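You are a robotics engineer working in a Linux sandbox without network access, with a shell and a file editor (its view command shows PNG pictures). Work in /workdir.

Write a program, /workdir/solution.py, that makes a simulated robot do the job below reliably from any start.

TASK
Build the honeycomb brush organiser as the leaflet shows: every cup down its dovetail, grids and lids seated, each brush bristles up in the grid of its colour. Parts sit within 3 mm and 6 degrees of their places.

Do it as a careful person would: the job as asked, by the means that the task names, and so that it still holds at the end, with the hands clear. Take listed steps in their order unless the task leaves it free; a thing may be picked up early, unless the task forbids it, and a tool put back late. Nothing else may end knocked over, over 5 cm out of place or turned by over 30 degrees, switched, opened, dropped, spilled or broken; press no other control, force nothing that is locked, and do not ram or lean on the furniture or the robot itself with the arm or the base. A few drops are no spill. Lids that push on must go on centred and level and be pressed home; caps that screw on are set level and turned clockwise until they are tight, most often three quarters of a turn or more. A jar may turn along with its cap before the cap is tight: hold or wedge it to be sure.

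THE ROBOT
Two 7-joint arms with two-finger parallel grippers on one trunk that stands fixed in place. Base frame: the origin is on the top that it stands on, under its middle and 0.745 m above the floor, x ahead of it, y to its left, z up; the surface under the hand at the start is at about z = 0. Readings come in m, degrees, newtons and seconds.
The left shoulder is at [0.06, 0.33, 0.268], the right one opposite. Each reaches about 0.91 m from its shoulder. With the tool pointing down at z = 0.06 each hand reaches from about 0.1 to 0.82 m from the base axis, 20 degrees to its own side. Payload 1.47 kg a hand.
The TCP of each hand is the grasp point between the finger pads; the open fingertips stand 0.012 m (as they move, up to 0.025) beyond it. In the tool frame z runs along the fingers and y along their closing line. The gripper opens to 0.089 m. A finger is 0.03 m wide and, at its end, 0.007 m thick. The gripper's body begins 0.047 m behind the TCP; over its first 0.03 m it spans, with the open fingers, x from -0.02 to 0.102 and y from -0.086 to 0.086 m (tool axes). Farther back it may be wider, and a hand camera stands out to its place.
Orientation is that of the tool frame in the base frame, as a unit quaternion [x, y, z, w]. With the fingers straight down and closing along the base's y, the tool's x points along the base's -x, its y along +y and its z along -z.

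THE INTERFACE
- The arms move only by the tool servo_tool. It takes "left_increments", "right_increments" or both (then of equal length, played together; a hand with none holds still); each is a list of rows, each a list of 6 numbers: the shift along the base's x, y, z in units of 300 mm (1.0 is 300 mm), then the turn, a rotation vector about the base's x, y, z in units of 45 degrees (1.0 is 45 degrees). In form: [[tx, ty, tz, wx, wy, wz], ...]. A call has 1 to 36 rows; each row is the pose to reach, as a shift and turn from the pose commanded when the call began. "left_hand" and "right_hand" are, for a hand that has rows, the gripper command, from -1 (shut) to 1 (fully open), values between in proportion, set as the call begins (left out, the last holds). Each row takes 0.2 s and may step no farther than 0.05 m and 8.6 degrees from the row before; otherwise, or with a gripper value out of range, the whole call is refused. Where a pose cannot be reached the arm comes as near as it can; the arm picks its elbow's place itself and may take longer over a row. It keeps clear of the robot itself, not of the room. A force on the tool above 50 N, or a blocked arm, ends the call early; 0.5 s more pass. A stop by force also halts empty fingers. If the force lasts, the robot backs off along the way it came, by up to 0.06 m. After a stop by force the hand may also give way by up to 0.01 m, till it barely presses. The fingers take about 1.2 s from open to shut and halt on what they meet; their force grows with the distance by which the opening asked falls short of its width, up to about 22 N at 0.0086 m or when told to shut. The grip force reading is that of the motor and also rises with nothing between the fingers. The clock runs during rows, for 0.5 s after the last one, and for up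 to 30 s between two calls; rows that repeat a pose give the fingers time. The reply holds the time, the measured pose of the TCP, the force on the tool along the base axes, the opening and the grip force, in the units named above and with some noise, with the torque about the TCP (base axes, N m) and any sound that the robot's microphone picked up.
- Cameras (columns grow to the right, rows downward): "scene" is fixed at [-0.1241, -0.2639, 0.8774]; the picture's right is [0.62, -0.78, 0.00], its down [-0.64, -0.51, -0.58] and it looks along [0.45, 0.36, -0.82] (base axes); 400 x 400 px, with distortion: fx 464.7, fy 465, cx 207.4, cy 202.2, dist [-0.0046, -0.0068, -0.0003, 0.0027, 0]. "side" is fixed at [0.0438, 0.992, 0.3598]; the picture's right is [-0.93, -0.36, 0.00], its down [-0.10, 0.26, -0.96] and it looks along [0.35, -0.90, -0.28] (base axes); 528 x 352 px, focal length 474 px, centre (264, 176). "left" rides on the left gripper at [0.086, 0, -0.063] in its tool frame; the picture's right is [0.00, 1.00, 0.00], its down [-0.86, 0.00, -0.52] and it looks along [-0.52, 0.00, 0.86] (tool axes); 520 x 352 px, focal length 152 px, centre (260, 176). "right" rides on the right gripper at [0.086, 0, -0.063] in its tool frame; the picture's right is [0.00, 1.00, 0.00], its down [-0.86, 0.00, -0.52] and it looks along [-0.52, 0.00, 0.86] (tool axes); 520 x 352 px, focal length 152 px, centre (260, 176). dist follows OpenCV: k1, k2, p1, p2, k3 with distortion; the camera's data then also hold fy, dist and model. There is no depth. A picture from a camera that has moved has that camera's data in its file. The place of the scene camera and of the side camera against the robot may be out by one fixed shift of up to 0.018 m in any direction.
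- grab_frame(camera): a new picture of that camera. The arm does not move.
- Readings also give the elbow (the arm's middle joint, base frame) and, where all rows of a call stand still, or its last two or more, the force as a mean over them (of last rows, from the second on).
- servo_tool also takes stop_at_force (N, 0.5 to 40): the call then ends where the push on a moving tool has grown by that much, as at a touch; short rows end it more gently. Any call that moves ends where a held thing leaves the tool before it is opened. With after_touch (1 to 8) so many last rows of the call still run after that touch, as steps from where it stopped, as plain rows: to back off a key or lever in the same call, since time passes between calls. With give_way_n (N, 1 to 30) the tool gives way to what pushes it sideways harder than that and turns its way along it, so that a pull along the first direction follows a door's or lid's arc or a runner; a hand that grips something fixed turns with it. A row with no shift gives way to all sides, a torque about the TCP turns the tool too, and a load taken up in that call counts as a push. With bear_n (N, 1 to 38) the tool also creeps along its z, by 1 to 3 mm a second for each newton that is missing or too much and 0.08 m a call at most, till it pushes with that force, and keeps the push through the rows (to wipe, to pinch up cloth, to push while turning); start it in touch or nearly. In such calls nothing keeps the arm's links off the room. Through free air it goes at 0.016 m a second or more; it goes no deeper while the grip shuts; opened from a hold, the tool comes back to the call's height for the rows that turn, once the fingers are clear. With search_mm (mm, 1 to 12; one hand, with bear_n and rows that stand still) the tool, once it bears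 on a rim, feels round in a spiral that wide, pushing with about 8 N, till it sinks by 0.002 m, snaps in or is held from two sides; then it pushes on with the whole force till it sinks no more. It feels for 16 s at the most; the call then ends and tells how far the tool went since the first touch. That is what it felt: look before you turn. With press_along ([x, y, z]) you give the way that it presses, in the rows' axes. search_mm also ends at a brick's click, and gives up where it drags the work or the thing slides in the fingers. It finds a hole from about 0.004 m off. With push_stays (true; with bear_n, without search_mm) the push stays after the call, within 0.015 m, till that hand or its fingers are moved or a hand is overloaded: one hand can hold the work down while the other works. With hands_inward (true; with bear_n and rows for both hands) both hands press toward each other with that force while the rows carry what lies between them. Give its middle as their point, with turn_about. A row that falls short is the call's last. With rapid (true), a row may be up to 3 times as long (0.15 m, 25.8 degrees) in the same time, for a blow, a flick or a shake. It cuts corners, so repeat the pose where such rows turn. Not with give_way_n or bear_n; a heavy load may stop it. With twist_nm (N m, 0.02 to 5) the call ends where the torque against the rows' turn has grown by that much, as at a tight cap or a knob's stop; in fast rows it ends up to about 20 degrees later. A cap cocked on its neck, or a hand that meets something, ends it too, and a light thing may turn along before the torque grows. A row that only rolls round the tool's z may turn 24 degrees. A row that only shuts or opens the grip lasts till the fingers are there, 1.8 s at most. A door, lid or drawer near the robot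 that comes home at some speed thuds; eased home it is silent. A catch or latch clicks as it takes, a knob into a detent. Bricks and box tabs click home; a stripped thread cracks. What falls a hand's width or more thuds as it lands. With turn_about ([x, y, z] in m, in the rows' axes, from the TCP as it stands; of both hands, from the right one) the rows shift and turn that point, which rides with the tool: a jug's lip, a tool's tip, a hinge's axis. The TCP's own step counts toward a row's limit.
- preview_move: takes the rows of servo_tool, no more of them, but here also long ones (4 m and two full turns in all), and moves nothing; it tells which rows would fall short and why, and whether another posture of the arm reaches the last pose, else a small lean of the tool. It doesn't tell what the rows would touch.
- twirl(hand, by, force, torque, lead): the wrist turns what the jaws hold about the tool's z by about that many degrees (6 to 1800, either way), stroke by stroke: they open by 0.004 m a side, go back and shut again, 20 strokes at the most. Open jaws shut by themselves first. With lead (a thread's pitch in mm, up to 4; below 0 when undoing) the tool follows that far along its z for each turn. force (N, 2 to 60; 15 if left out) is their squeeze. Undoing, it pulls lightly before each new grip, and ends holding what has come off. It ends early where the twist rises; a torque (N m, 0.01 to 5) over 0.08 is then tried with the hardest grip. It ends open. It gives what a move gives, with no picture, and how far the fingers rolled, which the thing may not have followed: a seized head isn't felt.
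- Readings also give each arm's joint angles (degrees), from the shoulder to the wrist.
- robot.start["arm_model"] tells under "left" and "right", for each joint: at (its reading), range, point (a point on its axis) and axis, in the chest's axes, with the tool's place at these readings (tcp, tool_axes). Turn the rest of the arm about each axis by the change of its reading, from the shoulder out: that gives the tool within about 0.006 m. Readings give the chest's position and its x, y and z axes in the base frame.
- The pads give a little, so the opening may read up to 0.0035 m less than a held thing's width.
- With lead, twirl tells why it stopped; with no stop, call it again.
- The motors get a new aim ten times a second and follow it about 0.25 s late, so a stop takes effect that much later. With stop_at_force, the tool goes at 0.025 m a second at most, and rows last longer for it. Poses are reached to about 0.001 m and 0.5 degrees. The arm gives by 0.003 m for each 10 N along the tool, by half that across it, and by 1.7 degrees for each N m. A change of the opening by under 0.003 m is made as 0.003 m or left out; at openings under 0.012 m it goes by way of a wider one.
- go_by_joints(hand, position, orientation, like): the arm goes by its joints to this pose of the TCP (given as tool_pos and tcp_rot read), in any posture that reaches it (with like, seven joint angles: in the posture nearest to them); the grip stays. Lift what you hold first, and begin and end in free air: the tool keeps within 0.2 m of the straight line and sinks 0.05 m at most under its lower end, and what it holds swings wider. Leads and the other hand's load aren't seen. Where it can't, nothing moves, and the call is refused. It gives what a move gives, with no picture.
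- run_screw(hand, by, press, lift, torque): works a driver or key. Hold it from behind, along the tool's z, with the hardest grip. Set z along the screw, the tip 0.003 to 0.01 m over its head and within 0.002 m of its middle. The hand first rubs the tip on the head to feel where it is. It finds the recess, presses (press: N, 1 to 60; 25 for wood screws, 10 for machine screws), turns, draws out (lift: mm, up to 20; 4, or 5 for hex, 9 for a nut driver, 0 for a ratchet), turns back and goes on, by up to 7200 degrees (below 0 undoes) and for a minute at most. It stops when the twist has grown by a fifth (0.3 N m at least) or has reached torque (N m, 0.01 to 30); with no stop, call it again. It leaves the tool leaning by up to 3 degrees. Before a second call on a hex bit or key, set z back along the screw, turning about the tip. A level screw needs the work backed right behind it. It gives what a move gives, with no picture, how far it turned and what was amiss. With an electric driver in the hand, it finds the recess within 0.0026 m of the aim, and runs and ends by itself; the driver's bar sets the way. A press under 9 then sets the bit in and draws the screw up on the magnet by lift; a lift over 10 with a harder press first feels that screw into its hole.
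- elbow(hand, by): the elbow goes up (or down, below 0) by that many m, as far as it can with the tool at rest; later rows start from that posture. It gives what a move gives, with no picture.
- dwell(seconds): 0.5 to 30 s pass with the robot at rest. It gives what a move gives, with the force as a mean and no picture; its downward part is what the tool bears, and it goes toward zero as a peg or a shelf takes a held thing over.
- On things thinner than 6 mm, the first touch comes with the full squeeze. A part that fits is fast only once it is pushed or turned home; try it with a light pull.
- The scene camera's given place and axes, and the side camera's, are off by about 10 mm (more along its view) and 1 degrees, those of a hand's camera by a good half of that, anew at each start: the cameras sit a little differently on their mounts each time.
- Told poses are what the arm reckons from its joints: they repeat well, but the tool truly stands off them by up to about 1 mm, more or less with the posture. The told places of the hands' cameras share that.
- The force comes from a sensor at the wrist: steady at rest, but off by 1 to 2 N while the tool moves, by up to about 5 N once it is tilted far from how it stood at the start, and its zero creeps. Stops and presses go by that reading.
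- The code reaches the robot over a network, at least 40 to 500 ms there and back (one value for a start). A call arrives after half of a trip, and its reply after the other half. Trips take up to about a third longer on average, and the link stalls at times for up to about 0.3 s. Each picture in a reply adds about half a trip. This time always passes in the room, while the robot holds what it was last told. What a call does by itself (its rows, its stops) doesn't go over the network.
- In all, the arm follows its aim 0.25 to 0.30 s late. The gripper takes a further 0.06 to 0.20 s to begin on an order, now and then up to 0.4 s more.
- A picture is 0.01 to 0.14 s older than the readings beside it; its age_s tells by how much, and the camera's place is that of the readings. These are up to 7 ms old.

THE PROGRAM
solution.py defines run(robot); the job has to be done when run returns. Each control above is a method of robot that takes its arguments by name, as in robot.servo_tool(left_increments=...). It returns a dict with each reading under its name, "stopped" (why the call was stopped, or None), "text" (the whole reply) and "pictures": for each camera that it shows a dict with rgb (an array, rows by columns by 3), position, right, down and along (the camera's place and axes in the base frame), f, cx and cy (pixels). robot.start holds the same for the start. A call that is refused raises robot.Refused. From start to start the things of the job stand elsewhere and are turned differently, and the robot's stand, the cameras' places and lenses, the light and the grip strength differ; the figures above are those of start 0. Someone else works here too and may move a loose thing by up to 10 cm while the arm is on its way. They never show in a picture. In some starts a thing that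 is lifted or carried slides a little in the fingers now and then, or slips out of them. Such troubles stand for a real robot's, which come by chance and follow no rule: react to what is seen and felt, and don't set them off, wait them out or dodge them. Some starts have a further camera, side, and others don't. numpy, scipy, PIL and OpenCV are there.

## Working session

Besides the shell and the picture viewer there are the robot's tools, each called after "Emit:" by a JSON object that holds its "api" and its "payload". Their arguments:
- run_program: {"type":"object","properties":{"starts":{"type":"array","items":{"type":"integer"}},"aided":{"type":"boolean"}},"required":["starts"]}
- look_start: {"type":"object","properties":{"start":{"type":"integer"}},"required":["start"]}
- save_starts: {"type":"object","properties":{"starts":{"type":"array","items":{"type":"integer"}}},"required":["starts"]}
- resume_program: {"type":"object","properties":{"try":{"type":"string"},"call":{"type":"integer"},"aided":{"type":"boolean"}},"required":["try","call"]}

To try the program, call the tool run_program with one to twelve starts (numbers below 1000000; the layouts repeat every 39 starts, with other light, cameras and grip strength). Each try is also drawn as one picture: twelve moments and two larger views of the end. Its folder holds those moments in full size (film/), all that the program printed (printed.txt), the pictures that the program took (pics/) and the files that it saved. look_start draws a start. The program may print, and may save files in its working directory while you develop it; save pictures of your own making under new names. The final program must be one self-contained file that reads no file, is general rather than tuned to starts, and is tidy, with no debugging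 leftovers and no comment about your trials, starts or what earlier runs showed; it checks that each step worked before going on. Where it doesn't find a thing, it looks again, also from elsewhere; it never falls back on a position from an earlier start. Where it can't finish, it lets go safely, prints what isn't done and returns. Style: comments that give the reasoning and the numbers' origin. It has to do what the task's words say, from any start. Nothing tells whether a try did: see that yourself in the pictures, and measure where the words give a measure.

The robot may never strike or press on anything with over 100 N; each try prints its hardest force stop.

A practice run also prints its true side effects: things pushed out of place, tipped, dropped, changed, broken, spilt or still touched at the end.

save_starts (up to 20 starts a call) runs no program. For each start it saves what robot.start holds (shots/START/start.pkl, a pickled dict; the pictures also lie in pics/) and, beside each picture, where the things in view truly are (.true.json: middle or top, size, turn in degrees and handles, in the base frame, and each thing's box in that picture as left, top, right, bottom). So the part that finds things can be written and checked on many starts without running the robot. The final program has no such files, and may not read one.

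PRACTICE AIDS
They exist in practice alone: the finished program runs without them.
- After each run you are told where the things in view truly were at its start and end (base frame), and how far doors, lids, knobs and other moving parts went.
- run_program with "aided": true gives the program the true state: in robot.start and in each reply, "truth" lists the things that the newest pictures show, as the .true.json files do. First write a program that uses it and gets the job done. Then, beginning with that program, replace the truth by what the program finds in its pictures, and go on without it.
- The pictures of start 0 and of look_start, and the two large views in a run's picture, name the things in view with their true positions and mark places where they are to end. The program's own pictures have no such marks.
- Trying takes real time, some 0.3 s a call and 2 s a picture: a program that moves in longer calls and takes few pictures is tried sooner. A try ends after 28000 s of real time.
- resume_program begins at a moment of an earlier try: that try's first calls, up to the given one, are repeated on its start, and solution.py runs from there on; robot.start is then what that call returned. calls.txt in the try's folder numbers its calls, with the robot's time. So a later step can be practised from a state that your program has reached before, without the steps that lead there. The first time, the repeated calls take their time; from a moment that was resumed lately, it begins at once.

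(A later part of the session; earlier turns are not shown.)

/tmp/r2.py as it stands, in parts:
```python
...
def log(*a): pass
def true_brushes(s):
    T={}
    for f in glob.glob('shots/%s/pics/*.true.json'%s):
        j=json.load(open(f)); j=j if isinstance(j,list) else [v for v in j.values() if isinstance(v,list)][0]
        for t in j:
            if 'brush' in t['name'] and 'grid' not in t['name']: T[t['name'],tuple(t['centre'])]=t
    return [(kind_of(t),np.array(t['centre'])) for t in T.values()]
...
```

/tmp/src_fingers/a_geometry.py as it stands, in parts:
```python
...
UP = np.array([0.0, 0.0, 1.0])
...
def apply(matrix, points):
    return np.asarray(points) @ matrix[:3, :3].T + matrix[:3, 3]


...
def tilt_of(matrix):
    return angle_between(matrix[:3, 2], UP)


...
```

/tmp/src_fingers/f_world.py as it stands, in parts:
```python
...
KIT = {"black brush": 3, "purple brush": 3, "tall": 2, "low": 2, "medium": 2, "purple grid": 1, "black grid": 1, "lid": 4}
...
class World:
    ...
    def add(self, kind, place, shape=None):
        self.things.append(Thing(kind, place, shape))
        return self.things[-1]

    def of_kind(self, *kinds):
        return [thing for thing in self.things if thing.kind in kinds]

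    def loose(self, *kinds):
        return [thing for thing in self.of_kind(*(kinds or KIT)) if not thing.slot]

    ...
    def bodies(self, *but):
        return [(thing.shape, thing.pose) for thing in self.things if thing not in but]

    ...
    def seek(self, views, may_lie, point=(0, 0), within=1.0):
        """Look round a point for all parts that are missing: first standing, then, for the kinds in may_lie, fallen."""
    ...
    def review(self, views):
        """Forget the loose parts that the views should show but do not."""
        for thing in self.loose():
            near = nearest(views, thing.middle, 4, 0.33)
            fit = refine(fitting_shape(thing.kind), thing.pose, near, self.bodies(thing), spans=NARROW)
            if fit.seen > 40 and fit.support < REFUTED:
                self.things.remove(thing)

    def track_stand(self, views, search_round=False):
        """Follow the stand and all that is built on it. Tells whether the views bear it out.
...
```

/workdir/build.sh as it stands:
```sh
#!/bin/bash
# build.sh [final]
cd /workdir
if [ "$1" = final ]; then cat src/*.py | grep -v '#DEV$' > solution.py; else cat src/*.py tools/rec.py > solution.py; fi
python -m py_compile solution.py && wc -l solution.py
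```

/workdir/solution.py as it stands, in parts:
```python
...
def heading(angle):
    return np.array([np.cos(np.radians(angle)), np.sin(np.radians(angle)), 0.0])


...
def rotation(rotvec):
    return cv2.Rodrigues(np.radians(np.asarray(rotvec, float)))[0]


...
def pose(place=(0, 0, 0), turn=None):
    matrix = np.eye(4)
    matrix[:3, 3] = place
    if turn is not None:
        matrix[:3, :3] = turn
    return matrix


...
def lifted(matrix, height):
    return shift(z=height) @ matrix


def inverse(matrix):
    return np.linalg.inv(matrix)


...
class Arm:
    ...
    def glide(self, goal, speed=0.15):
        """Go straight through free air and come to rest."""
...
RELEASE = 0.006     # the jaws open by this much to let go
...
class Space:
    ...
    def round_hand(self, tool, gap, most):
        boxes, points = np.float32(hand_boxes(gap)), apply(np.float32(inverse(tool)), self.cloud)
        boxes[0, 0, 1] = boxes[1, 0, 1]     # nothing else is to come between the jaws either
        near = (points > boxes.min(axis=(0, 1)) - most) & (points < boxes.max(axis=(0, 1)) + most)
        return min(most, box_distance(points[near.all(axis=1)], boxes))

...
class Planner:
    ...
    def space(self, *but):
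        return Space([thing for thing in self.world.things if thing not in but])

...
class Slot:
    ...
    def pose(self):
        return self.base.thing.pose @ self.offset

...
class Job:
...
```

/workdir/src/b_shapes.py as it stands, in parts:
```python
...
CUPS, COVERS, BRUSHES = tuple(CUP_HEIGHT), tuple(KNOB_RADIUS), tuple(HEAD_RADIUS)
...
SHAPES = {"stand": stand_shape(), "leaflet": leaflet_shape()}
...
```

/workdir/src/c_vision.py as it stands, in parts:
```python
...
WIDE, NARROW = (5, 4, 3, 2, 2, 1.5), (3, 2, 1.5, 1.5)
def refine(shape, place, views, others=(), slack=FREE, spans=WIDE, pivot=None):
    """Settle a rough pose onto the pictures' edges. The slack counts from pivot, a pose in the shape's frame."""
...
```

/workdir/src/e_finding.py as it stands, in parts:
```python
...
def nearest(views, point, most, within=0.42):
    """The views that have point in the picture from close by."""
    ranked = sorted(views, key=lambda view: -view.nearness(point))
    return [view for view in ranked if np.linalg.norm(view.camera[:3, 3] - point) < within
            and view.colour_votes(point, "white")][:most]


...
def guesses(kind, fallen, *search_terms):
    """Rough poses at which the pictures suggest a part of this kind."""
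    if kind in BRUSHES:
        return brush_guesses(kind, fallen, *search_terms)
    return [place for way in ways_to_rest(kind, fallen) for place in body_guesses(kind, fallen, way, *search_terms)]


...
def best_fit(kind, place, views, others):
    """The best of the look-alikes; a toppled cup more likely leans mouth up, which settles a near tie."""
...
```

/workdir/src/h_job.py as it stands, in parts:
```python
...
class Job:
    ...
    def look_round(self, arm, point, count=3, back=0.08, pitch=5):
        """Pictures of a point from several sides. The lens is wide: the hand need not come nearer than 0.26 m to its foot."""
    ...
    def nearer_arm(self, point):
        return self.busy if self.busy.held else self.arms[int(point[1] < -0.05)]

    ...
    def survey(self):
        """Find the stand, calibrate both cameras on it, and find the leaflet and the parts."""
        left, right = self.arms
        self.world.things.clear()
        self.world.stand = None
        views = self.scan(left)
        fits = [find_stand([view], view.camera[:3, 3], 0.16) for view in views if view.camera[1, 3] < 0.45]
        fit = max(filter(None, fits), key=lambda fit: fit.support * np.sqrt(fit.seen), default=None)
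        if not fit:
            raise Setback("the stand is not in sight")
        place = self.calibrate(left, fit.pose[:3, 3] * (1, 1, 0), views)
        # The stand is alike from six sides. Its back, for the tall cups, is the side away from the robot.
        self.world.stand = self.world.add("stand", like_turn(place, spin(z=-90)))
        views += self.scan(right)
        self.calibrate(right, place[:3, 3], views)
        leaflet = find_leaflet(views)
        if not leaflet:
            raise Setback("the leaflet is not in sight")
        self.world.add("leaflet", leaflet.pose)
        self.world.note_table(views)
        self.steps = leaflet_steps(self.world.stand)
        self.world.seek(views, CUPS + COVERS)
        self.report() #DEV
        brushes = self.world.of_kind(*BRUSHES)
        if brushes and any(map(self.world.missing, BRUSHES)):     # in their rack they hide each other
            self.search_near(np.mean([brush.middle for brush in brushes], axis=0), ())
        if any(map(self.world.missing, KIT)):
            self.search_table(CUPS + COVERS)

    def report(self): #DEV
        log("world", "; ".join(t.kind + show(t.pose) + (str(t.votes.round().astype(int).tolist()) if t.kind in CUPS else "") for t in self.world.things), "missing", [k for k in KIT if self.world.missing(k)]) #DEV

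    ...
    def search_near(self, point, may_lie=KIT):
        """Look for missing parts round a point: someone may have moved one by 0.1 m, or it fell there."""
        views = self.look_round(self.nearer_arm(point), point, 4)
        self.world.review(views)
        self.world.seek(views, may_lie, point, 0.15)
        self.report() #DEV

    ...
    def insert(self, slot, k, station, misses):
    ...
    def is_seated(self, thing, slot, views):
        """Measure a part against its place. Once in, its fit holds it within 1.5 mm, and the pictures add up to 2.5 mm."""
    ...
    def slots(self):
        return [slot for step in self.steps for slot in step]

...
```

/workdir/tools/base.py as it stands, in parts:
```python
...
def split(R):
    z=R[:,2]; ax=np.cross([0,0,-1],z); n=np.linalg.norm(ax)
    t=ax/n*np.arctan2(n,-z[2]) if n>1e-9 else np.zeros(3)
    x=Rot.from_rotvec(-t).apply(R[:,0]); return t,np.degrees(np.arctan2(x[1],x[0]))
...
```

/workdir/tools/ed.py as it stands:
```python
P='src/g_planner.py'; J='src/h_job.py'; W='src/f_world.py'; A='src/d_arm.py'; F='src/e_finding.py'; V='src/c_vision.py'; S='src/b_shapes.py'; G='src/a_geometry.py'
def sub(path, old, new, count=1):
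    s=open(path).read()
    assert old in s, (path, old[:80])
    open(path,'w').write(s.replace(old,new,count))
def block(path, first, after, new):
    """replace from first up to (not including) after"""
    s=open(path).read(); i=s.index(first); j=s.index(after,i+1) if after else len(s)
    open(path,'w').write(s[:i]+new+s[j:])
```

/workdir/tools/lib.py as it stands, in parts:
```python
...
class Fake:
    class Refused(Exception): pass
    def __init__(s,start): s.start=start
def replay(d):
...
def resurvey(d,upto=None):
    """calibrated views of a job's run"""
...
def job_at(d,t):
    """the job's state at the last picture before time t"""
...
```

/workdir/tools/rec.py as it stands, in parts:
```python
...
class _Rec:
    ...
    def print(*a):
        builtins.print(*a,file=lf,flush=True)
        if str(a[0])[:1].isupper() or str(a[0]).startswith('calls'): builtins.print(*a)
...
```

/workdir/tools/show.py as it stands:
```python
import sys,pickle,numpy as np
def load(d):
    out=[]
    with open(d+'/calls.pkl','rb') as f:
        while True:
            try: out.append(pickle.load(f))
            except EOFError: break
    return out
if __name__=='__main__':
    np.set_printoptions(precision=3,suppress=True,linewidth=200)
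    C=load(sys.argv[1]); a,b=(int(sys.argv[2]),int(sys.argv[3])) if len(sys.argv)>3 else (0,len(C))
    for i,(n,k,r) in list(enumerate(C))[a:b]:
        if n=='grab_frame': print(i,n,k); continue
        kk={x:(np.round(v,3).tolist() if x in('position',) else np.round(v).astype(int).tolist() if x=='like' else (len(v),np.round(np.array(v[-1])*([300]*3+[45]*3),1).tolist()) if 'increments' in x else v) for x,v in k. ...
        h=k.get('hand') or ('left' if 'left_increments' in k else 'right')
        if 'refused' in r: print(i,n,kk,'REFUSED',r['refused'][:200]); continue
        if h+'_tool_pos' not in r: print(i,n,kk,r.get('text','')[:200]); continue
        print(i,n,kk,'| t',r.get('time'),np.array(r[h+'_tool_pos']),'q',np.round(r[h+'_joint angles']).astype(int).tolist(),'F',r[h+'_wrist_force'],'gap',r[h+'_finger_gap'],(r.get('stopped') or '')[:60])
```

View /tmp/r3_139.png

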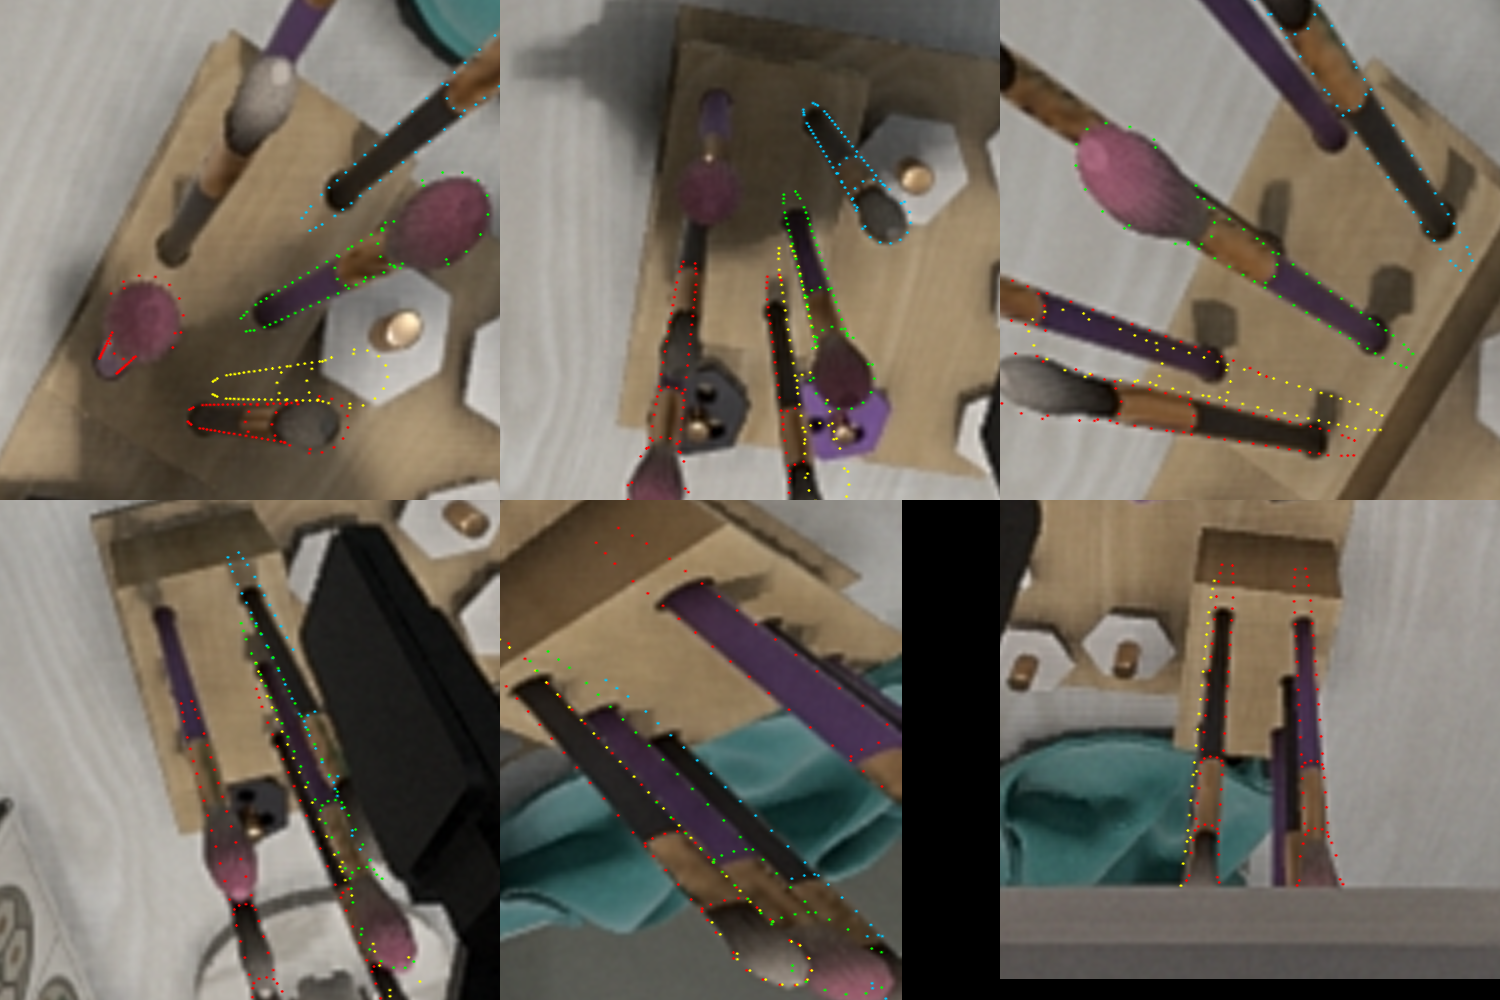

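```bash
cd /workdir && for d in runs/02[0-9]_* runs/03*; do f=$d/log.txt; [ -f $f ] || f=$d/printed.txt; [ -f $d/calls.pkl ] || continue; n=$(awk '/ PICK /{exit} / world /{c++} END{print c}' $f); s=${d##*start}; [ "${n:-0}" -ge 2 ] && echo -n "$(basename $d)$([ -d shots/$s ] && echo +) "; done; echo; grep -n -E "Setback|PICK.*brush|sight .*brush" runs/033_start477127/log.txt | cut -c1-150 | tail -32
```

```text
020_start11+ 020_start2+ 020_start5+ 021_start11+ 021_start14+ 021_start22+ 021_start25+ 021_start36+ 021_start4+ 021_start5+ 021_start9+ 022_start21+ 022_start22+ 022_start25+ 022_start9+ 023_start25+ 023_start32+ 023_start4+ 024_start8+ 025_start15+ 025_start20+ 027_start23+ 027_start38+ 029_start43 029_start48 029_start64 031_start121 031_start126+ 035_start477127+ 035_start48 035_start76313+ 
210:Setback: the low does not find its way in.
230:Setback: the low does not find its way in.
251:Setback: the low does not find its way in.
286:Setback: the low does not find its way in.
309:Setback: the low does not find its way in.
329:Setback: the low does not find its way in.
349:Setback: the low does not find its way in.
505:Setback: the left hand has lost its part.
524:Setback: the part or its place has shifted.
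571:Setback: something is in the way of the lid.
578:Setback: the part or its place has shifted.
602:950 PICK purple brush (0.408 -0.066 0.009 y-2 t0) left grasp (-0.000 0.019 0.130 y90 t35) cost 0.0 0.0 0.1  to (0.400 0.171 0.015 y-8 t0)
604:964 sight purple brush 0.74 35 like 1.00 d(-0.9 0.4 -0.1|-0.0 0.5 -0.0)
605:966 sight purple brush 0.72 38 like 1.00 d(-0.2 0.3 -0.3|-0.3 -0.0 -0.0)
623:993 PICK black brush (0.365 -0.158 0.008 y7 t1) left grasp (-0.019 0.005 0.138 y165 t32) cost 0.7 0.0 0.3  to (0.411 0.197 0.015 y-130 t0)
625:1002 sight black brush 0.67 34 like 1.00 d(0.0 1.5 0.1|0.9 -0.1 0.0)
626:1004 sight black brush 0.67 37 like 1.00 d(0.3 0.8 0.2|0.8 0.0 -0.0)
647:1034 PICK purple brush (0.364 -0.111 0.008 y3 t1) left grasp (-0.018 -0.005 0.130 y-165 t35) cost 0.0 0.0 0.3  to (0.376 0.168 0.015 y6 t0)
649:1041 sight purple brush 0.72 35 like 1.00 d(0.3 -0.8 -0.1|-0.4 -0.1 0.0)
650:1043 sight purple brush 0.75 38 like 1.00 d(0.2 -0.7 -0.0|-0.2 0.0 0.0)
685:Setback: no grasp fits a black brush.
686:1175 PICK black brush (0.365 -0.068 0.009 y20 t1) left grasp (0.009 0.016 0.130 y60 t35) cost 0.0 0.0 0.1  to (0.398 0.216 0.015 y51 t0)
689:1216 sight black brush 0.73 35 like 1.00 d(0.4 -0.4 0.2|0.2 -0.6 0.0)
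690:1218 sight black brush 0.75 38 like 1.00 d(-0.1 -0.3 0.1|-0.1 -0.2 0.0)
708:1247 PICK black brush (0.404 -0.100 0.011 y3 t5) left grasp (-0.000 0.019 0.130 y90 t35) cost 0.0 0.0 0.6  to (0.420 0.218 0.015 y-39 t0)
710:1252 sight black brush 0.65 35 like 1.00 d(2.0 -0.0 -0.4|-0.4 -0.7 -0.0)
711:1254 sight black brush 0.65 38 like 1.00 d(1.7 0.1 -1.1|-0.7 -0.5 -0.0)
739:1289 PICK purple brush (0.409 -0.157 0.010 y-6 t1) left grasp (-0.009 -0.016 0.130 y-120 t35) cost 0.0 0.0 0.8  to (0.389 0.150 0.015 y36 t0)
741:1297 sight purple brush 0.74 35 like 1.00 d(-0.6 0.5 -0.2|0.5 0.3 -0.0)
742:1299 sight purple brush 0.75 38 like 1.00 d(-0.6 0.9 -0.1|0.5 0.6 -0.0)
828:Setback: the part or its place has shifted.
839:Setback: the part or its place has shifted.
```

```bash
cd /workdir && cat > /tmp/r4.py <<'EOF'
import sys; sys.path.insert(0,'/tmp')
from lib import *
import lib,re
from r2 import true_brushes
lib.log=lambda *a:None
for d in sys.argv[1:]:
    L=open(d+('/log.txt' if os.path.exists(d+'/log.txt') else '/printed.txt')).read().split('\n'); T=true_brushes(d.split('start')[1])
    w=[float(l.split()[0]) for l in L if ' world ' in l]; first_pick=[float(l.split()[0]) for l in L if ' PICK ' in l][0]
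    C,A,V,stand=resurvey(d); vs=[v for v in V if v.t<=w[0]]; cl=[v for v in V if w[0]<v.t<=w[1]]
    if len(T)<6 or len(cl)>4: print(d,'skip',len(T),len(cl)); continue
    snap=[C[v.n][2]['snap'] for v in V if v.t>first_pick][0]
    def world():
        W=World(lambda:None); W.wall=.744
        for k,p,b in snap['things']:
            if k not in BRUSHES:
                th=W.add(k,p)
                if k=='stand': W.stand=th
        return W
    def err(k,p):
        kk,c=min(T,key=lambda e:np.linalg.norm(e[1]-apply(p,UP*.08))); return 1000*np.linalg.norm((c-apply(p,UP*.08))[:2])+100*(k!=kk)
    def rep(W): return ' '.join('%s%.1f/t%.0f'%(t.kind[0],err(t.kind,t.pose),tilt_of(t.pose)) for t in W.of_kind(*BRUSHES))
    W=world(); ghosts=[]
    for k in BRUSHES:
        for g in guesses(k,False,vs,np.array((0,-.46)),np.array((.7,.8)),functools.partial(W.rules_out,k),12):
            f=best_fit(k,g,vs,W.bodies())
            if f.support>.42 and f.likeness>.4 and err(k,f.pose)>4: ghosts.append((k,f))
    W.seek(vs,()); a=rep(W); o=[]
    for k,f in ghosts:
        near=nearest(cl,apply(f.pose,UP*.08),4,.33); r=refine(SHAPES[k],f.pose,near,W.bodies(*[t for t in W.things if t.kind in BRUSHES and np.linalg.norm(t.middle-apply(f.pose,UP*.08))<.012]),spans=NARROW)
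        o.append('%s e%.0f %.2f>%.2f/%d e%.0f'%(k[0],err(k,f.pose),f.support,r.support,r.seen,err(k,r.pose)))
    tr=[refine(t.shape,t.pose,nearest(cl,t.middle,4,.33),W.bodies(t),spans=NARROW).support for t in W.of_kind(*BRUSHES)]
    mid=np.mean([t.middle for t in W.of_kind(*BRUSHES)],0); W.review(cl); W.seek(cl,(),mid,.15); b=rep(W)
    W=world(); W.seek(cl,(),mid,.15); c=rep(W)
    W=world(); W.seek(cl+vs,(),mid,.15); e=rep(W)
    print(d[5:],'\n  scan  ',a,'\n  review',b,'\n  close ',c,'\n  both  ',e,'\n  true',np.round(tr,2),'ghosts',' | '.join(o),flush=True)
    del C,V,vs,cl
EOF
(timeout 575 ./py /tmp/r4.py runs/021_start{11,14,22,25,36,4,5,9} runs/035_start{477127,76313} > /tmp/r4a.txt 2>&1 & timeout 575 ./py /tmp/r4.py runs/022_start21 runs/023_start32 runs/024_start8 runs/025_start{15,20} runs/027_start{23,38} runs/031_start126 runs/022_start{22,25,9}  > /tmp/r4b.txt 2>&1; wait); cut -c1-210 /tmp/r4a.txt /tmp/r4b.txt
```

```text
runs/021_start11 skip 6 15
runs/021_start14 skip 6 14
021_start22 
  scan   b0.2/t0 b0.6/t0 b12.3/t0 p0.3/t1 p0.7/t1 p0.2/t1 
  review b0.2/t0 b0.6/t0 b12.3/t0 p0.3/t1 p0.7/t1 p0.2/t1 
  close  b0.2/t0 b0.3/t0 b0.3/t0 p0.1/t0 p0.4/t0 p0.1/t0 
  both   b0.2/t0 b0.1/t0 b0.5/t0 p0.1/t0 p0.6/t0 p0.1/t0 
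  true [0.69 0.66 0.36 0.66 0.66 0.65] ghosts b e13 0.49>0.28/119 e12 | p e8 0.47>0.49/123 e8
021_start25 
  scan   b0.9/t1 b0.4/t1 b0.7/t1 p0.4/t0 p0.4/t0 p0.3/t0 
  review b0.9/t1 b0.4/t1 b0.7/t1 p0.4/t0 p0.4/t0 p0.3/t0 
  close  b0.1/t0 b1.1/t1 b0.4/t0 p0.8/t0 p0.4/t0 p0.6/t1 
  both   b0.1/t0 b0.5/t1 b0.8/t0 p0.8/t1 p0.6/t0 p0.5/t0 
  true [0.69 0.63 0.61 0.62 0.7  0.69] ghosts 
021_start36 
  scan   b0.4/t0 b0.4/t0 b0.4/t1 p0.6/t0 p0.4/t1 p0.7/t1 
  review b0.4/t0 b0.4/t0 b0.4/t1 p0.6/t0 p0.4/t1 p0.7/t1 
  close  b0.5/t1 b0.5/t0 b0.7/t0 p0.9/t0 p0.9/t1 p0.7/t0 
  both   b0.5/t0 b0.3/t0 b0.7/t0 p0.5/t0 p1.0/t0 p0.9/t0 
  true [0.66 0.66 0.61 0.6  0.61 0.66] ghosts b e9 0.47>0.27/143 e7
021_start4 
  scan   b0.8/t1 b0.2/t0 b0.6/t0 p0.4/t0 p0.7/t0 p0.9/t1 
  review b0.8/t1 b0.2/t0 b0.6/t0 p0.4/t0 p0.7/t0 p0.9/t1 
  close  b0.1/t0 b0.5/t1 p0.3/t0 p0.6/t1 p0.4/t1 
  both   b0.5/t1 b0.3/t0 b0.5/t1 p0.6/t0 p0.3/t0 p0.7/t1 
  true [0.65 0.69 0.65 0.64 0.7  0.65] ghosts 
runs/021_start5 skip 6 5
runs/021_start9 skip 6 14
035_start477127 
  scan   b0.6/t1 b0.9/t0 p0.6/t1 p0.7/t0 p1.0/t1 b1.5/t1 
  review b0.6/t1 b0.9/t0 p0.6/t1 p0.7/t0 p1.0/t1 b1.5/t1 
  close  b1.0/t1 b0.6/t1 b0.5/t1 p0.3/t0 p0.6/t0 p1.2/t1 
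  both   b0.6/t1 b0.2/t0 b0.6/t1 p0.2/t0 p0.5/t0 p0.8/t1 
  true [0.52 0.57 0.57 0.62 0.55 0.52] ghosts 
035_start76313 
  scan   b1.1/t1 b1.2/t0 b1.0/t0 p1.1/t0 p0.4/t1 p1.1/t1 
  review b1.1/t1 b1.2/t0 b1.0/t0 p1.1/t0 p0.4/t1 p1.1/t1 
  close  b1.3/t1 b0.8/t0 b0.7/t1 p0.9/t0 p0.6/t0 p1.0/t0 
  both   b0.9/t1 b0.7/t1 b0.3/t0 p0.4/t0 p1.4/t1 p0.9/t1 
  true [0.58 0.58 0.54 0.59 0.61 0.61] ghosts b e14 0.43>0.37/111 e9
022_start21 
  scan   b0.2/t0 b0.6/t0 p0.1/t0 p0.2/t0 p1.0/t0 
  review b0.2/t0 b0.6/t0 p0.1/t0 p0.2/t0 p1.0/t0 b0.5/t0 
  close  b0.6/t0 b0.2/t0 b0.5/t0 p0.5/t0 p0.3/t0 p1.1/t1 
  both   b0.7/t0 b0.2/t0 b0.5/t0 p0.4/t0 p0.4/t0 p0.4/t0 
  true [0.67 0.66 0.64 0.67 0.7 ] ghosts 
runs/023_start32 skip 6 5
024_start8 
  scan   b0.8/t1 b0.5/t0 b0.3/t0 p0.2/t0 p0.4/t0 p0.9/t1 
  review b0.8/t1 b0.5/t0 b0.3/t0 p0.2/t0 p0.4/t0 p0.9/t1 
  close  b1.8/t0 b1.2/t1 b0.7/t0 p1.2/t0 p1.4/t1 p1.7/t1 
  both   b0.4/t0 b0.6/t0 b0.7/t1 p0.6/t0 p0.5/t0 p0.6/t0 
  true [0.71 0.66 0.67 0.69 0.68 0.62] ghosts b e5 0.47>0.36/106 e4
runs/025_start15 skip 6 5
runs/025_start20 skip 6 5
runs/027_start23 skip 6 5
027_start38 
  scan   b0.4/t0 b0.7/t0 b0.8/t1 p0.9/t1 p0.6/t1 p1.0/t1 
  review b0.4/t0 b0.7/t0 b0.8/t1 p0.9/t1 p0.6/t1 p1.0/t1 
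  close  b0.4/t1 b1.4/t1 b0.5/t1 p0.1/t0 p1.3/t1 p0.5/t0 
  both   b0.1/t0 b1.2/t0 b0.5/t1 p0.1/t0 p0.7/t0 p0.9/t1 
  true [0.62 0.58 0.53 0.61 0.63 0.6 ] ghosts 
031_start126 
  scan   b0.3/t1 b0.3/t0 p0.3/t1 p0.3/t0 p0.4/t0 
  review b0.3/t1 b0.3/t0 p0.3/t1 p0.3/t0 p0.4/t0 b0.4/t0 
  close  b0.5/t0 b0.9/t1 b0.6/t0 p0.6/t0 p0.7/t0 p0.6/t0 
  both   b0.4/t0 b0.7/t1 b0.6/t0 p0.5/t0 p0.7/t0 p0.5/t0 
  true [0.65 0.71 0.62 0.66 0.66] ghosts 
022_start22 
  scan   b0.3/t0 b0.5/t0 b0.6/t0 p0.3/t1 p0.5/t0 p0.5/t1 
  review b0.3/t0 b0.5/t0 b0.6/t0 p0.3/t1 p0.5/t0 p0.5/t1 
  close  b0.3/t0 b0.2/t0 b0.3/t0 p0.3/t0 p0.4/t0 p0.4/t0 
  both   b0.4/t0 b0.4/t0 b0.1/t0 p0.3/t0 p0.3/t0 p0.4/t0 
  true [0.66 0.68 0.66 0.65 0.64 0.65] ghosts b e13 0.42>0.30/117 e12
022_start25 
  scan   b0.4/t0 b0.8/t1 b0.8/t1 p0.2/t0 p0.3/t0 
  review b0.4/t0 b0.8/t1 b0.8/t1 p0.2/t0 p0.3/t0 p0.7/t1 
  close  b0.8/t0 b0.4/t1 b1.2/t1 p0.7/t1 p1.0/t1 p0.9/t1 
  both   b0.5/t0 b0.4/t0 b0.8/t0 p0.5/t1 p0.2/t0 p0.5/t1 
  true [0.65 0.68 0.63 0.61 0.67] ghosts 
runs/022_start9 skip 6 13
```

```bash
cd /workdir && ./py - <<'EOF'
from ed import *
sub(J, '''        if brushes and any(map(self.world.missing, BRUSHES)):     # in their rack they hide each other
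            self.search_near(np.mean([brush.middle for brush in brushes], axis=0), ())
''', '''        if brushes:     # In their rack they hide each other and line up: look from all round, and seek them anew.
            middle = np.mean([brush.middle for brush in brushes], axis=0)
            views += self.look_round(self.nearer_arm(middle), middle, 4)
            for brush in brushes:
                self.world.things.remove(brush)
            self.world.seek(views, (), middle, 0.15)
            self.report() #DEV
''')
EOF
cat > /tmp/e1.py <<'EOF'
from lib import *
import lib
lib.log=lambda *a:None
J=job_at('runs/035_start65',300); W=J.world; W.keep_link=lambda:None
for k in ('black brush','lid','low','purple grid'): W.things.remove(W.loose(k)[0])
W.review([]); W.seek([],KIT,np.array([.35,0.,0]),.15); W.seek([],CUPS); print('empty ok',len(W.things))
print(W.track_stand([]), W.track_stand([],True))
sl=[s for s in J.slots() if s.thing][0]; print(J.is_seated(sl.thing,sl,[]))
EOF
./py /tmp/e1.py 2>&1 | tail -12
```

```text
Traceback (most recent call last):
  File "/tmp/e1.py", line 4, in <module>
    J=job_at('runs/035_start65',300); W=J.world; W.keep_link=lambda:None
  File "/workdir/tools/lib.py", line 90, in job_at
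    C=load(d); J=Job(Fake(C[0][2])); last=None
                 ~~~^^^^^^^^^^^^^^^
  File "/workdir/src/h_job.py", line 113, in __init__
    self.world = World(functools.partial(robot.dwell, seconds=0.5))
                                         ^^^^^^^^^^^
AttributeError: 'Fake' object has no attribute 'dwell'
```

```bash
cd /workdir && sed -i 's/^    def __init__(s,start): s.start=start/    def __init__(s,start): s.start=start\n    def dwell(s,**k): pass/' tools/lib.py && ./py /tmp/e1.py 2>&1 | tail -12
```

```text
empty ok 17
True False
False
```

```bash
cd /workdir && cp tools/rec.py tools/rec_plain.py && cat >> tools/rec.py <<'EOF'

# ---- development only: leave two brushes leaning, to practise seating them again ----
_lower,_seated=Job.lower_brush,Job.is_seated
def _lean(s,arm,slot,seat):
    ok=_lower(s,arm,slot,seat)
    if ok:
        s.nb=getattr(s,'nb',0)+1
        if s.nb in(1,4):
            hole=pose(apply(slot.pose,UP*.09)); side=np.random.default_rng(int(DEV.t)).uniform(0,360)
            for a in range(0,360,45):
                goal=lifted(hole@pose((0,0,0),rotation(heading(side+a)*7))@inverse(hole)@arm.aim,.0003)
                if s.planner.space(arm.held).round_hand(goal,arm.gap+RELEASE,.004)>.002: break
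            print('LEAN on purpose',s.nb,slot.kind,'%.0f'%(side+a)); arm.glide(goal,.01); s.blind=s.nb==4
    return ok
def _blind(s,thing,slot,views):
    if getattr(s,'blind',False): s.blind=False; thing.pose=thing.pose; return True
    return _seated(s,thing,slot,views)
Job.lower_brush,Job.is_seated=_lean,_blind
EOF
./build.sh && ./py -c "import ast;ast.parse(open('solution.py').read())" && cp -r src src_bak_036
```

```text
2744 solution.py
```

Emit:
{"api": "run_program", "payload": {"starts": [76313,477127,139,110], "aided": true}}

```text
start 76313: the program ran to its end; ended at 1817 s after 1044 calls; force stops 0; side effects: none; picture: runs/037_start76313/film.png
truly, at the start (base frame, m): honeycomb stand middle [0.324, 0.213, 0.036], turned 170.0 degrees; tall hexagon cup middle [0.301, 0.388, 0.054], turned 6.0 degrees; black brush grid middle [0.405, 0.005, 0.022], turned 64.0 degrees; black eye brush middle [0.365, -0.066, 0.088], turned -90.0 degrees; black eye brush middle [0.408, -0.111, 0.088], turned -90.0 degrees; black eye brush middle [0.365, -0.156, 0.088], turned -90.0 degrees; tall hexagon cup middle [0.428, 0.392, 0.054], turned -170.0 degrees; purple brush grid middle [0.317, -0.025, 0.022], turned -90.0 degrees; purple cheek brush middle [0.408, -0.066, 0.088], turned -90.0 degrees; purple cheek brush middle [0.365, -0.111, 0.088], turned -90.0 degrees; purple cheek brush middle [0.408, -0.156, 0.088], turned -90.0 degrees; medium hexagon cup middle [0.292, 0.465, 0.043], turned 6.0 degrees; hexagon lid middle [0.225, 0.051, 0.02], turned -105.0 degrees; medium hexagon cup middle [0.398, 0.477, 0.043], turned -174.0 degrees; hexagon lid middle [0.202, -0.037, 0.018], turned 19.0 degrees; low hexagon cup middle [0.288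, 0.569, 0.032], turned 39.0 degrees
truly, at the end (base frame, m): honeycomb stand middle [0.324, 0.213, 0.036], turned 170.0 degrees; tall hexagon cup middle [0.373, 0.204, 0.058], turned -11.0 degrees; black brush grid middle [0.358, 0.253, 0.109], turned 49.0 degrees; black eye brush middle [0.346, 0.249, 0.096], turned -41.0 degrees; black eye brush middle [0.368, 0.244, 0.096], turned -140.0 degrees; black eye brush middle [0.36, 0.267, 0.096], turned -55.0 degrees; tall hexagon cup middle [0.356, 0.25, 0.058], turned 49.0 degrees; purple brush grid middle [0.376, 0.203, 0.109], turned -71.0 degrees; purple cheek brush middle [0.378, 0.217, 0.096], turned -62.0 degrees; purple cheek brush middle [0.385, 0.195, 0.096], turned -5.0 degrees; purple cheek brush middle [0.364, 0.199, 0.096], turned 20.0 degrees; medium hexagon cup middle [0.341, 0.166, 0.047], turned -69.0 degrees; hexagon lid middle [0.289, 0.172, 0.065], turned 109.0 degrees; medium hexagon cup middle [0.307, 0.259, 0.047], turned 110.0 degrees; hexagon lid middle [0.306, 0.262, 0.087], turned 51.0 degrees; low hexagon cup middle [0.291, 0.175, 0.036], turned -130.0 degrees
LEAN on purpose 1 purple brush 350
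Setback: the purple brush is not seated.
LEAN on purpose 4 black brush 205
Setback: no grasp fits a black brush.
Setback: no grasp fits a black brush.
Setback: no grasp fits a black brush.
Setback: no grasp fits a black brush.
Setback: no grasp fits a black brush.
Setback: no grasp fits a black brush.
Setback: no grasp fits a black brush.
Setback: no grasp fits a black brush.
Setback: no grasp fits a black brush.
Setback: no grasp fits a black brush.
Setback: no grasp fits a black brush.
Setback: no grasp fits a black brush.
Setback: no grasp fits a black brush.
Setback: no grasp fits a black brush.
Setback: no grasp fits a black brush.
Setback: no grasp fits a black brush.
Setback: no grasp fits a black brush.
Setback: no grasp fits a black brush.
Not done: these parts are not in their places: black brush.
VERDICT ta 0.4,0 t0 y-1 | ta 1.1,0 t0 y-1 | me 0.2,0 t0 y1 | me 0.8,0 t0 y0 | lo 49.3,-0 t0 y60 | lo 1.0,-0 t0 y0 | li 53.0,1 t0 y-1 | li 1.1,1 t0 y-1 | li 53.8,-22 t0 y-1 | li 0.7,0 t0 y1 | bg 0.5,1 t0 y-1 | pg 0.8,1 t0 y-1 | bb 1.1,0 t6 y0 | bb 0.6,0 t1 y0 | bb 0.3,0 t1 y0 | pb 1.2,0 t2 y0 | pb 0.5,0 t0 y0 | pb 0.4,0 t0 y0
calls 1044 sim 1817.1 real 2575 cpu 511

start 477127: the program ran to its end; ended at 2061 s after 1222 calls; force stops 0; side effects: none; picture: runs/037_start477127/film.png
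truly, at the start (base frame, m): honeycomb stand middle [0.353, 0.209, 0.036], turned 2.0 degrees; tall hexagon cup middle [0.24, 0.336, 0.051], turned 90.0 degrees; black brush grid middle [0.393, 0.062, 0.018], turned -31.0 degrees; black eye brush middle [0.365, -0.066, 0.088], turned -90.0 degrees; black eye brush middle [0.408, -0.111, 0.088], turned -90.0 degrees; black eye brush middle [0.365, -0.156, 0.088], turned -90.0 degrees; tall hexagon cup middle [0.392, 0.366, 0.054], turned 95.0 degrees; purple brush grid middle [0.317, -0.025, 0.022], turned -90.0 degrees; purple cheek brush middle [0.408, -0.066, 0.088], turned -90.0 degrees; purple cheek brush middle [0.365, -0.111, 0.088], turned -90.0 degrees; purple cheek brush middle [0.408, -0.156, 0.088], turned -90.0 degrees; medium hexagon cup middle [0.223, 0.48, 0.043], turned 125.0 degrees; hexagon lid middle [0.25, 0.005, 0.022], turned -90.0 degrees; medium hexagon cup middle [0.411, 0.47, 0.043], turned -50.0 degrees; hexagon lid middle [0.25, -0.075, 0.022], turned -90.0 degrees; low hexagon cup middle [0.287, 0.587, 0.032], turned -9.0 degrees
truly, at the end (base frame, m): honeycomb stand middle [0.353, 0.209, 0.036], turned 3.0 degrees; tall hexagon cup middle [0.402, 0.213, 0.058], turned 4.0 degrees; black brush grid middle [0.406, 0.213, 0.109], turned 4.0 degrees; black eye brush middle [0.407, 0.2, 0.096], turned -34.0 degrees; black eye brush middle [0.395, 0.219, 0.096], turned 11.0 degrees; black eye brush middle [0.417, 0.222, 0.096], turned 177.0 degrees; tall hexagon cup middle [0.38, 0.167, 0.058], turned -58.0 degrees; purple brush grid middle [0.382, 0.165, 0.109], turned -118.0 degrees; purple cheek brush middle [0.382, 0.152, 0.096], turned 99.0 degrees; purple cheek brush middle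 [0.393, 0.171, 0.096], turned -118.0 degrees; purple cheek brush middle [0.37, 0.172, 0.096], turned -67.0 degrees; medium hexagon cup middle [0.376, 0.254, 0.047], turned 64.0 degrees; hexagon lid middle [0.301, 0.206, 0.065], turned -58.0 degrees; medium hexagon cup middle [0.33, 0.165, 0.047], turned -117.0 degrees; hexagon lid middle [0.326, 0.253, 0.065], turned -57.0 degrees; low hexagon cup middle [0.327, 0.251, 0.036], turned 122.0 degrees
tback: the black brush is not seated.
Setback: the black brush is not where it was.
Setback: the part or its place has shifted.
Setback: the black brush does not find its way in.
Setback: the black brush does not go down into its place.
Setback: the black brush does not go down into its place.
Setback: the black brush had to be put down unmeasured.
Setback: the left arm has no clear way to its goal.
Setback: the purple brush does not go down into its place.
Setback: the part or its place has shifted.
Setback: the part or its place has shifted.
Setback: the purple brush does not go down into its place.
LEAN on purpose 4 black brush 289
Setback: the left arm cannot swing there: it found no way there; nothing moved.
Setback: the left hand was stopped on its way.
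The part has slipped out of the fingers.
Setback: the black brush or something beside it stopped the fingers.
Setback: the black brush is not where it was.
Setback: the black brush is not where it was.
Setback: no black brush is in sight.
Setback: no black brush is in sight.
Setback: no black brush is in sight.
The work broke off: SystemError('dev abort').
CRASH Traceback (most recent call last):
  File "solution.py", line 2584, in attempt
    step()
    ~~~~^^
  File "solution.py", line 2604, in <lambda>
    self.attempt(lambda: self.fetch(slot))
                         ~~~~~~~~~~^^^^^^
  File "solution.py", line 2536, in fetch
    raise Setback("no %s is in sight" % slot.kind)
<run_path>.Setback: no black brush is in sight

During handling of the above exception, another exception occurred:

Traceback (most recent call last):
  File "solution.py", line 2662, in run
    job.work()
    ~~~~~~~~^^
  File "solution.py", line 2639, in work
    self.fill(slot)
    ~~~~~~~~~^^^^^^
  File "solution.py", line 2604, in fill
    self.attempt(lambda: self.fetch(slot))
    ~~~~~~~~~~~~^^^^^^^^^^^^^^^^^^^^^^^^^^
  File "solution.py", line 2590, in attempt
    if self.count > 22: raise SystemError("dev abort") #DEV
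                        ^^^^^^^^^^^^^^^^^^^^^^^^^^^^^^
SystemError: dev abort

Not done: these parts are not in their places: black brush.
VERDICT ta 0.3,0 t0 y-1 | ta 1.6,0 t0 y1 | me 0.5,0 t0 y0 | me 0.7,0 t0 y1 | lo 1.1,-0 t0 y-1 | lo 50.5,-0 t0 y-61 | li 1.8,1 t0 y0 | li 0.9,1 t0 y-1 | li 52.3,-22 t0 y-1 | li 51.1,-22 t0 y0 | bg 1.2,1 t0 y1 | pg 0.4,1 t0 y-1 | bb 1.4,0 t7 y0 | bb 3.1,0 t0 y0 | bb 1.5,0 t0 y0 | pb 0.7,0 t0 y0 | pb 0.8,0 t0 y0 | pb 1.4,0 t0 y0
calls 1219 sim 2060.9 real 2992 cpu 518

start 139: the program ran to its end; ended at 996 s after 691 calls; force stops 0; side effects: none; picture: runs/037_start139/film.png
truly, at the start (base frame, m): honeycomb stand middle [0.364, 0.211, 0.036], turned 90.0 degrees; tall hexagon cup middle [0.345, 0.308, 0.034], turned -162.0 degrees; black brush grid middle [0.389, 0.017, 0.022], turned -9.0 degrees; black eye brush middle [0.365, -0.066, 0.088], turned -90.0 degrees; black eye brush middle [0.408, -0.111, 0.088], turned -90.0 degrees; black eye brush middle [0.365, -0.156, 0.088], turned -90.0 degrees; tall hexagon cup middle [0.388, 0.4, 0.054], turned -174.0 degrees; purple brush grid middle [0.314, 0.007, 0.022], turned -6.0 degrees; purple cheek brush middle [0.408, -0.066, 0.088], turned -90.0 degrees; purple cheek brush middle [0.365, -0.111, 0.088], turned -90.0 degrees; purple cheek brush middle [0.408, -0.156, 0.088], turned -90.0 degrees; medium hexagon cup middle [0.291, 0.571, 0.043], turned 111.0 degrees; hexagon lid middle [0.222, 0.0, 0.022], turned 4.0 degrees; medium hexagon cup middle [0.302, 0.486, 0.043], turned 77.0 degrees; hexagon lid middle [0.225, -0.082, 0.022], turned 73.0 degrees; low hexagon cup middle [0.208, 0.593, 0.029], turned -142.0 degrees
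truly, at the end (base frame, m): honeycomb stand middle [0.364, 0.211, 0.036], turned 90.0 degrees; tall hexagon cup middle [0.407, 0.184, 0.058], turned -33.0 degrees; black brush grid middle [0.408, 0.237, 0.109], turned 31.0 degrees; black eye brush middle [0.415, 0.226, 0.096], turned -25.0 degrees; black eye brush middle [0.395, 0.237, 0.096], turned -63.0 degrees; black eye brush middle [0.414, 0.248, 0.096], turned -98.0 degrees; tall hexagon cup middle [0.406, 0.236, 0.058], turned 30.0 degrees; purple brush grid middle [0.41, 0.182, 0.109], turned 27.0 degrees; purple cheek brush middle [0.416, 0.193, 0.096], turned -160.0 degrees; purple cheek brush middle [0.415, 0.17, 0.096], turned -6.0 degrees; purple cheek brush middle [0.397, 0.182, 0.096], turned 3.0 degrees; medium hexagon cup middle [0.364, 0.26, 0.047], turned 90.0 degrees; hexagon lid middle [0.363, 0.157, 0.087], turned 30.0 degrees; medium hexagon cup middle [0.364, 0.16, 0.047], turned -90.0 degrees; hexagon lid middle [0.364, 0.263, 0.087], turned 150.0 degrees; low hexagon cup middle [0.32, 0.234, 0.036], turned 151.0 degrees
LEAN on purpose 1 black brush 354
Setback: the black brush is not seated.
LEAN on purpose 4 black brush 232
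Done: all 18 parts are in their places.
VERDICT ta 2.1,0 t0 y-3 | ta 1.1,0 t0 y0 | me 1.2,0 t0 y0 | me 0.8,0 t0 y0 | lo 2.1,-0 t0 y1 | lo 47.9,-0 t0 y-59 | li 52.5,22 t0 y0 | li 52.6,22 t0 y0 | li 1.5,0 t0 y0 | li 0.9,0 t0 y0 | bg 1.9,1 t0 y1 | pg 2.6,1 t0 y-3 | bb 1.4,0 t0 y0 | bb 2.5,0 t2 y0 | bb 1.8,0 t0 y0 | pb 3.5,0 t1 y0 | pb 2.9,0 t0 y0 | pb 2.6,0 t1 y0
calls 691 sim 996.3 real 1442 cpu 100

start 110: the program ran to its end; ended at 1099 s after 708 calls; force stops 0; side effects: none; picture: runs/037_start110/film.png
truly, at the start (base frame, m): honeycomb stand middle [0.403, 0.211, 0.036], turned 92.0 degrees; tall hexagon cup middle [0.308, 0.356, 0.054], turned 83.0 degrees; black brush grid middle [0.389, 0.047, 0.022], turned -168.0 degrees; black eye brush middle [0.358, -0.063, 0.088], turned -86.0 degrees; black eye brush middle [0.403, -0.105, 0.088], turned -86.0 degrees; black eye brush middle [0.363, -0.153, 0.088], turned -86.0 degrees; tall hexagon cup middle [0.4, 0.381, 0.054], turned 155.0 degrees; purple brush grid middle [0.307, -0.026, 0.022], turned -86.0 degrees; purple cheek brush middle [0.4, -0.06, 0.088], turned -86.0 degrees; purple cheek brush middle [0.361, -0.108, 0.088], turned -86.0 degrees; purple cheek brush middle [0.406, -0.15, 0.088], turned -86.0 degrees; medium hexagon cup middle [0.274, 0.461, 0.043], turned 8.0 degrees; hexagon lid middle [0.222, 0.015, 0.022], turned -159.0 degrees; medium hexagon cup middle [0.38, 0.476, 0.043], turned -172.0 degrees; hexagon lid middle [0.243, -0.08, 0.022], turned -86.0 degrees; low hexagon cup middle [0.298, 0.57, 0.032], turned 93.0 degrees
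truly, at the end (base frame, m): honeycomb stand middle [0.403, 0.211, 0.036], turned 92.0 degrees; tall hexagon cup middle [0.445, 0.239, 0.058], turned 33.0 degrees; black brush grid middle [0.449, 0.24, 0.109], turned -87.0 degrees; black eye brush middle [0.457, 0.229, 0.096], turned -100.0 degrees; black eye brush middle [0.436, 0.24, 0.096], turned -40.0 degrees; black eye brush middle [0.455, 0.253, 0.096], turned -73.0 degrees; tall hexagon cup middle [0.448, 0.19, 0.058], turned -25.0 degrees; purple brush grid middle [0.451, 0.188, 0.109], turned -85.0 degrees; purple cheek brush middle [0.456, 0.2, 0.096], turned -64.0 degrees; purple cheek brush middle [0.458, 0.177, 0.096], turned -19.0 degrees; purple cheek brush middle [0.438, 0.187, 0.096], turned 12.0 degrees; medium hexagon cup middle [0.401, 0.261, 0.047], turned 92.0 degrees; hexagon lid middle [0.406, 0.159, 0.087], turned -87.0 degrees; medium hexagon cup middle [0.405, 0.162, 0.047], turned -87.0 degrees; hexagon lid middle [0.359, 0.184, 0.065], turned -27.0 degrees; low hexagon cup middle [0.36, 0.234, 0.036], turned 152.0 degrees
LEAN on purpose 1 purple brush 40
Setback: the purple brush is not seated.
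Setback: the part or its place has shifted.
LEAN on purpose 4 black brush 33
Done: all 18 parts are in their places.
VERDICT ta 2.6,0 t0 y3 | ta 1.6,0 t0 y1 | me 0.8,0 t0 y1 | me 0.3,0 t0 y0 | lo 1.0,-0 t0 y0 | lo 49.4,-0 t0 y-60 | li 51.9,1 t0 y1 | li 1.3,1 t0 y1 | li 1.4,0 t0 y1 | li 90.3,-22 t0 y1 | bg 1.5,1 t0 y1 | pg 2.2,1 t0 y3 | bb 2.4,0 t2 y0 | bb 2.6,0 t1 y0 | bb 1.9,0 t0 y0 | pb 2.4,0 t1 y0 | pb 2.3,0 t1 y0 | pb 1.9,0 t0 y0
calls 707 sim 1099.0 real 1503 cpu 91
```

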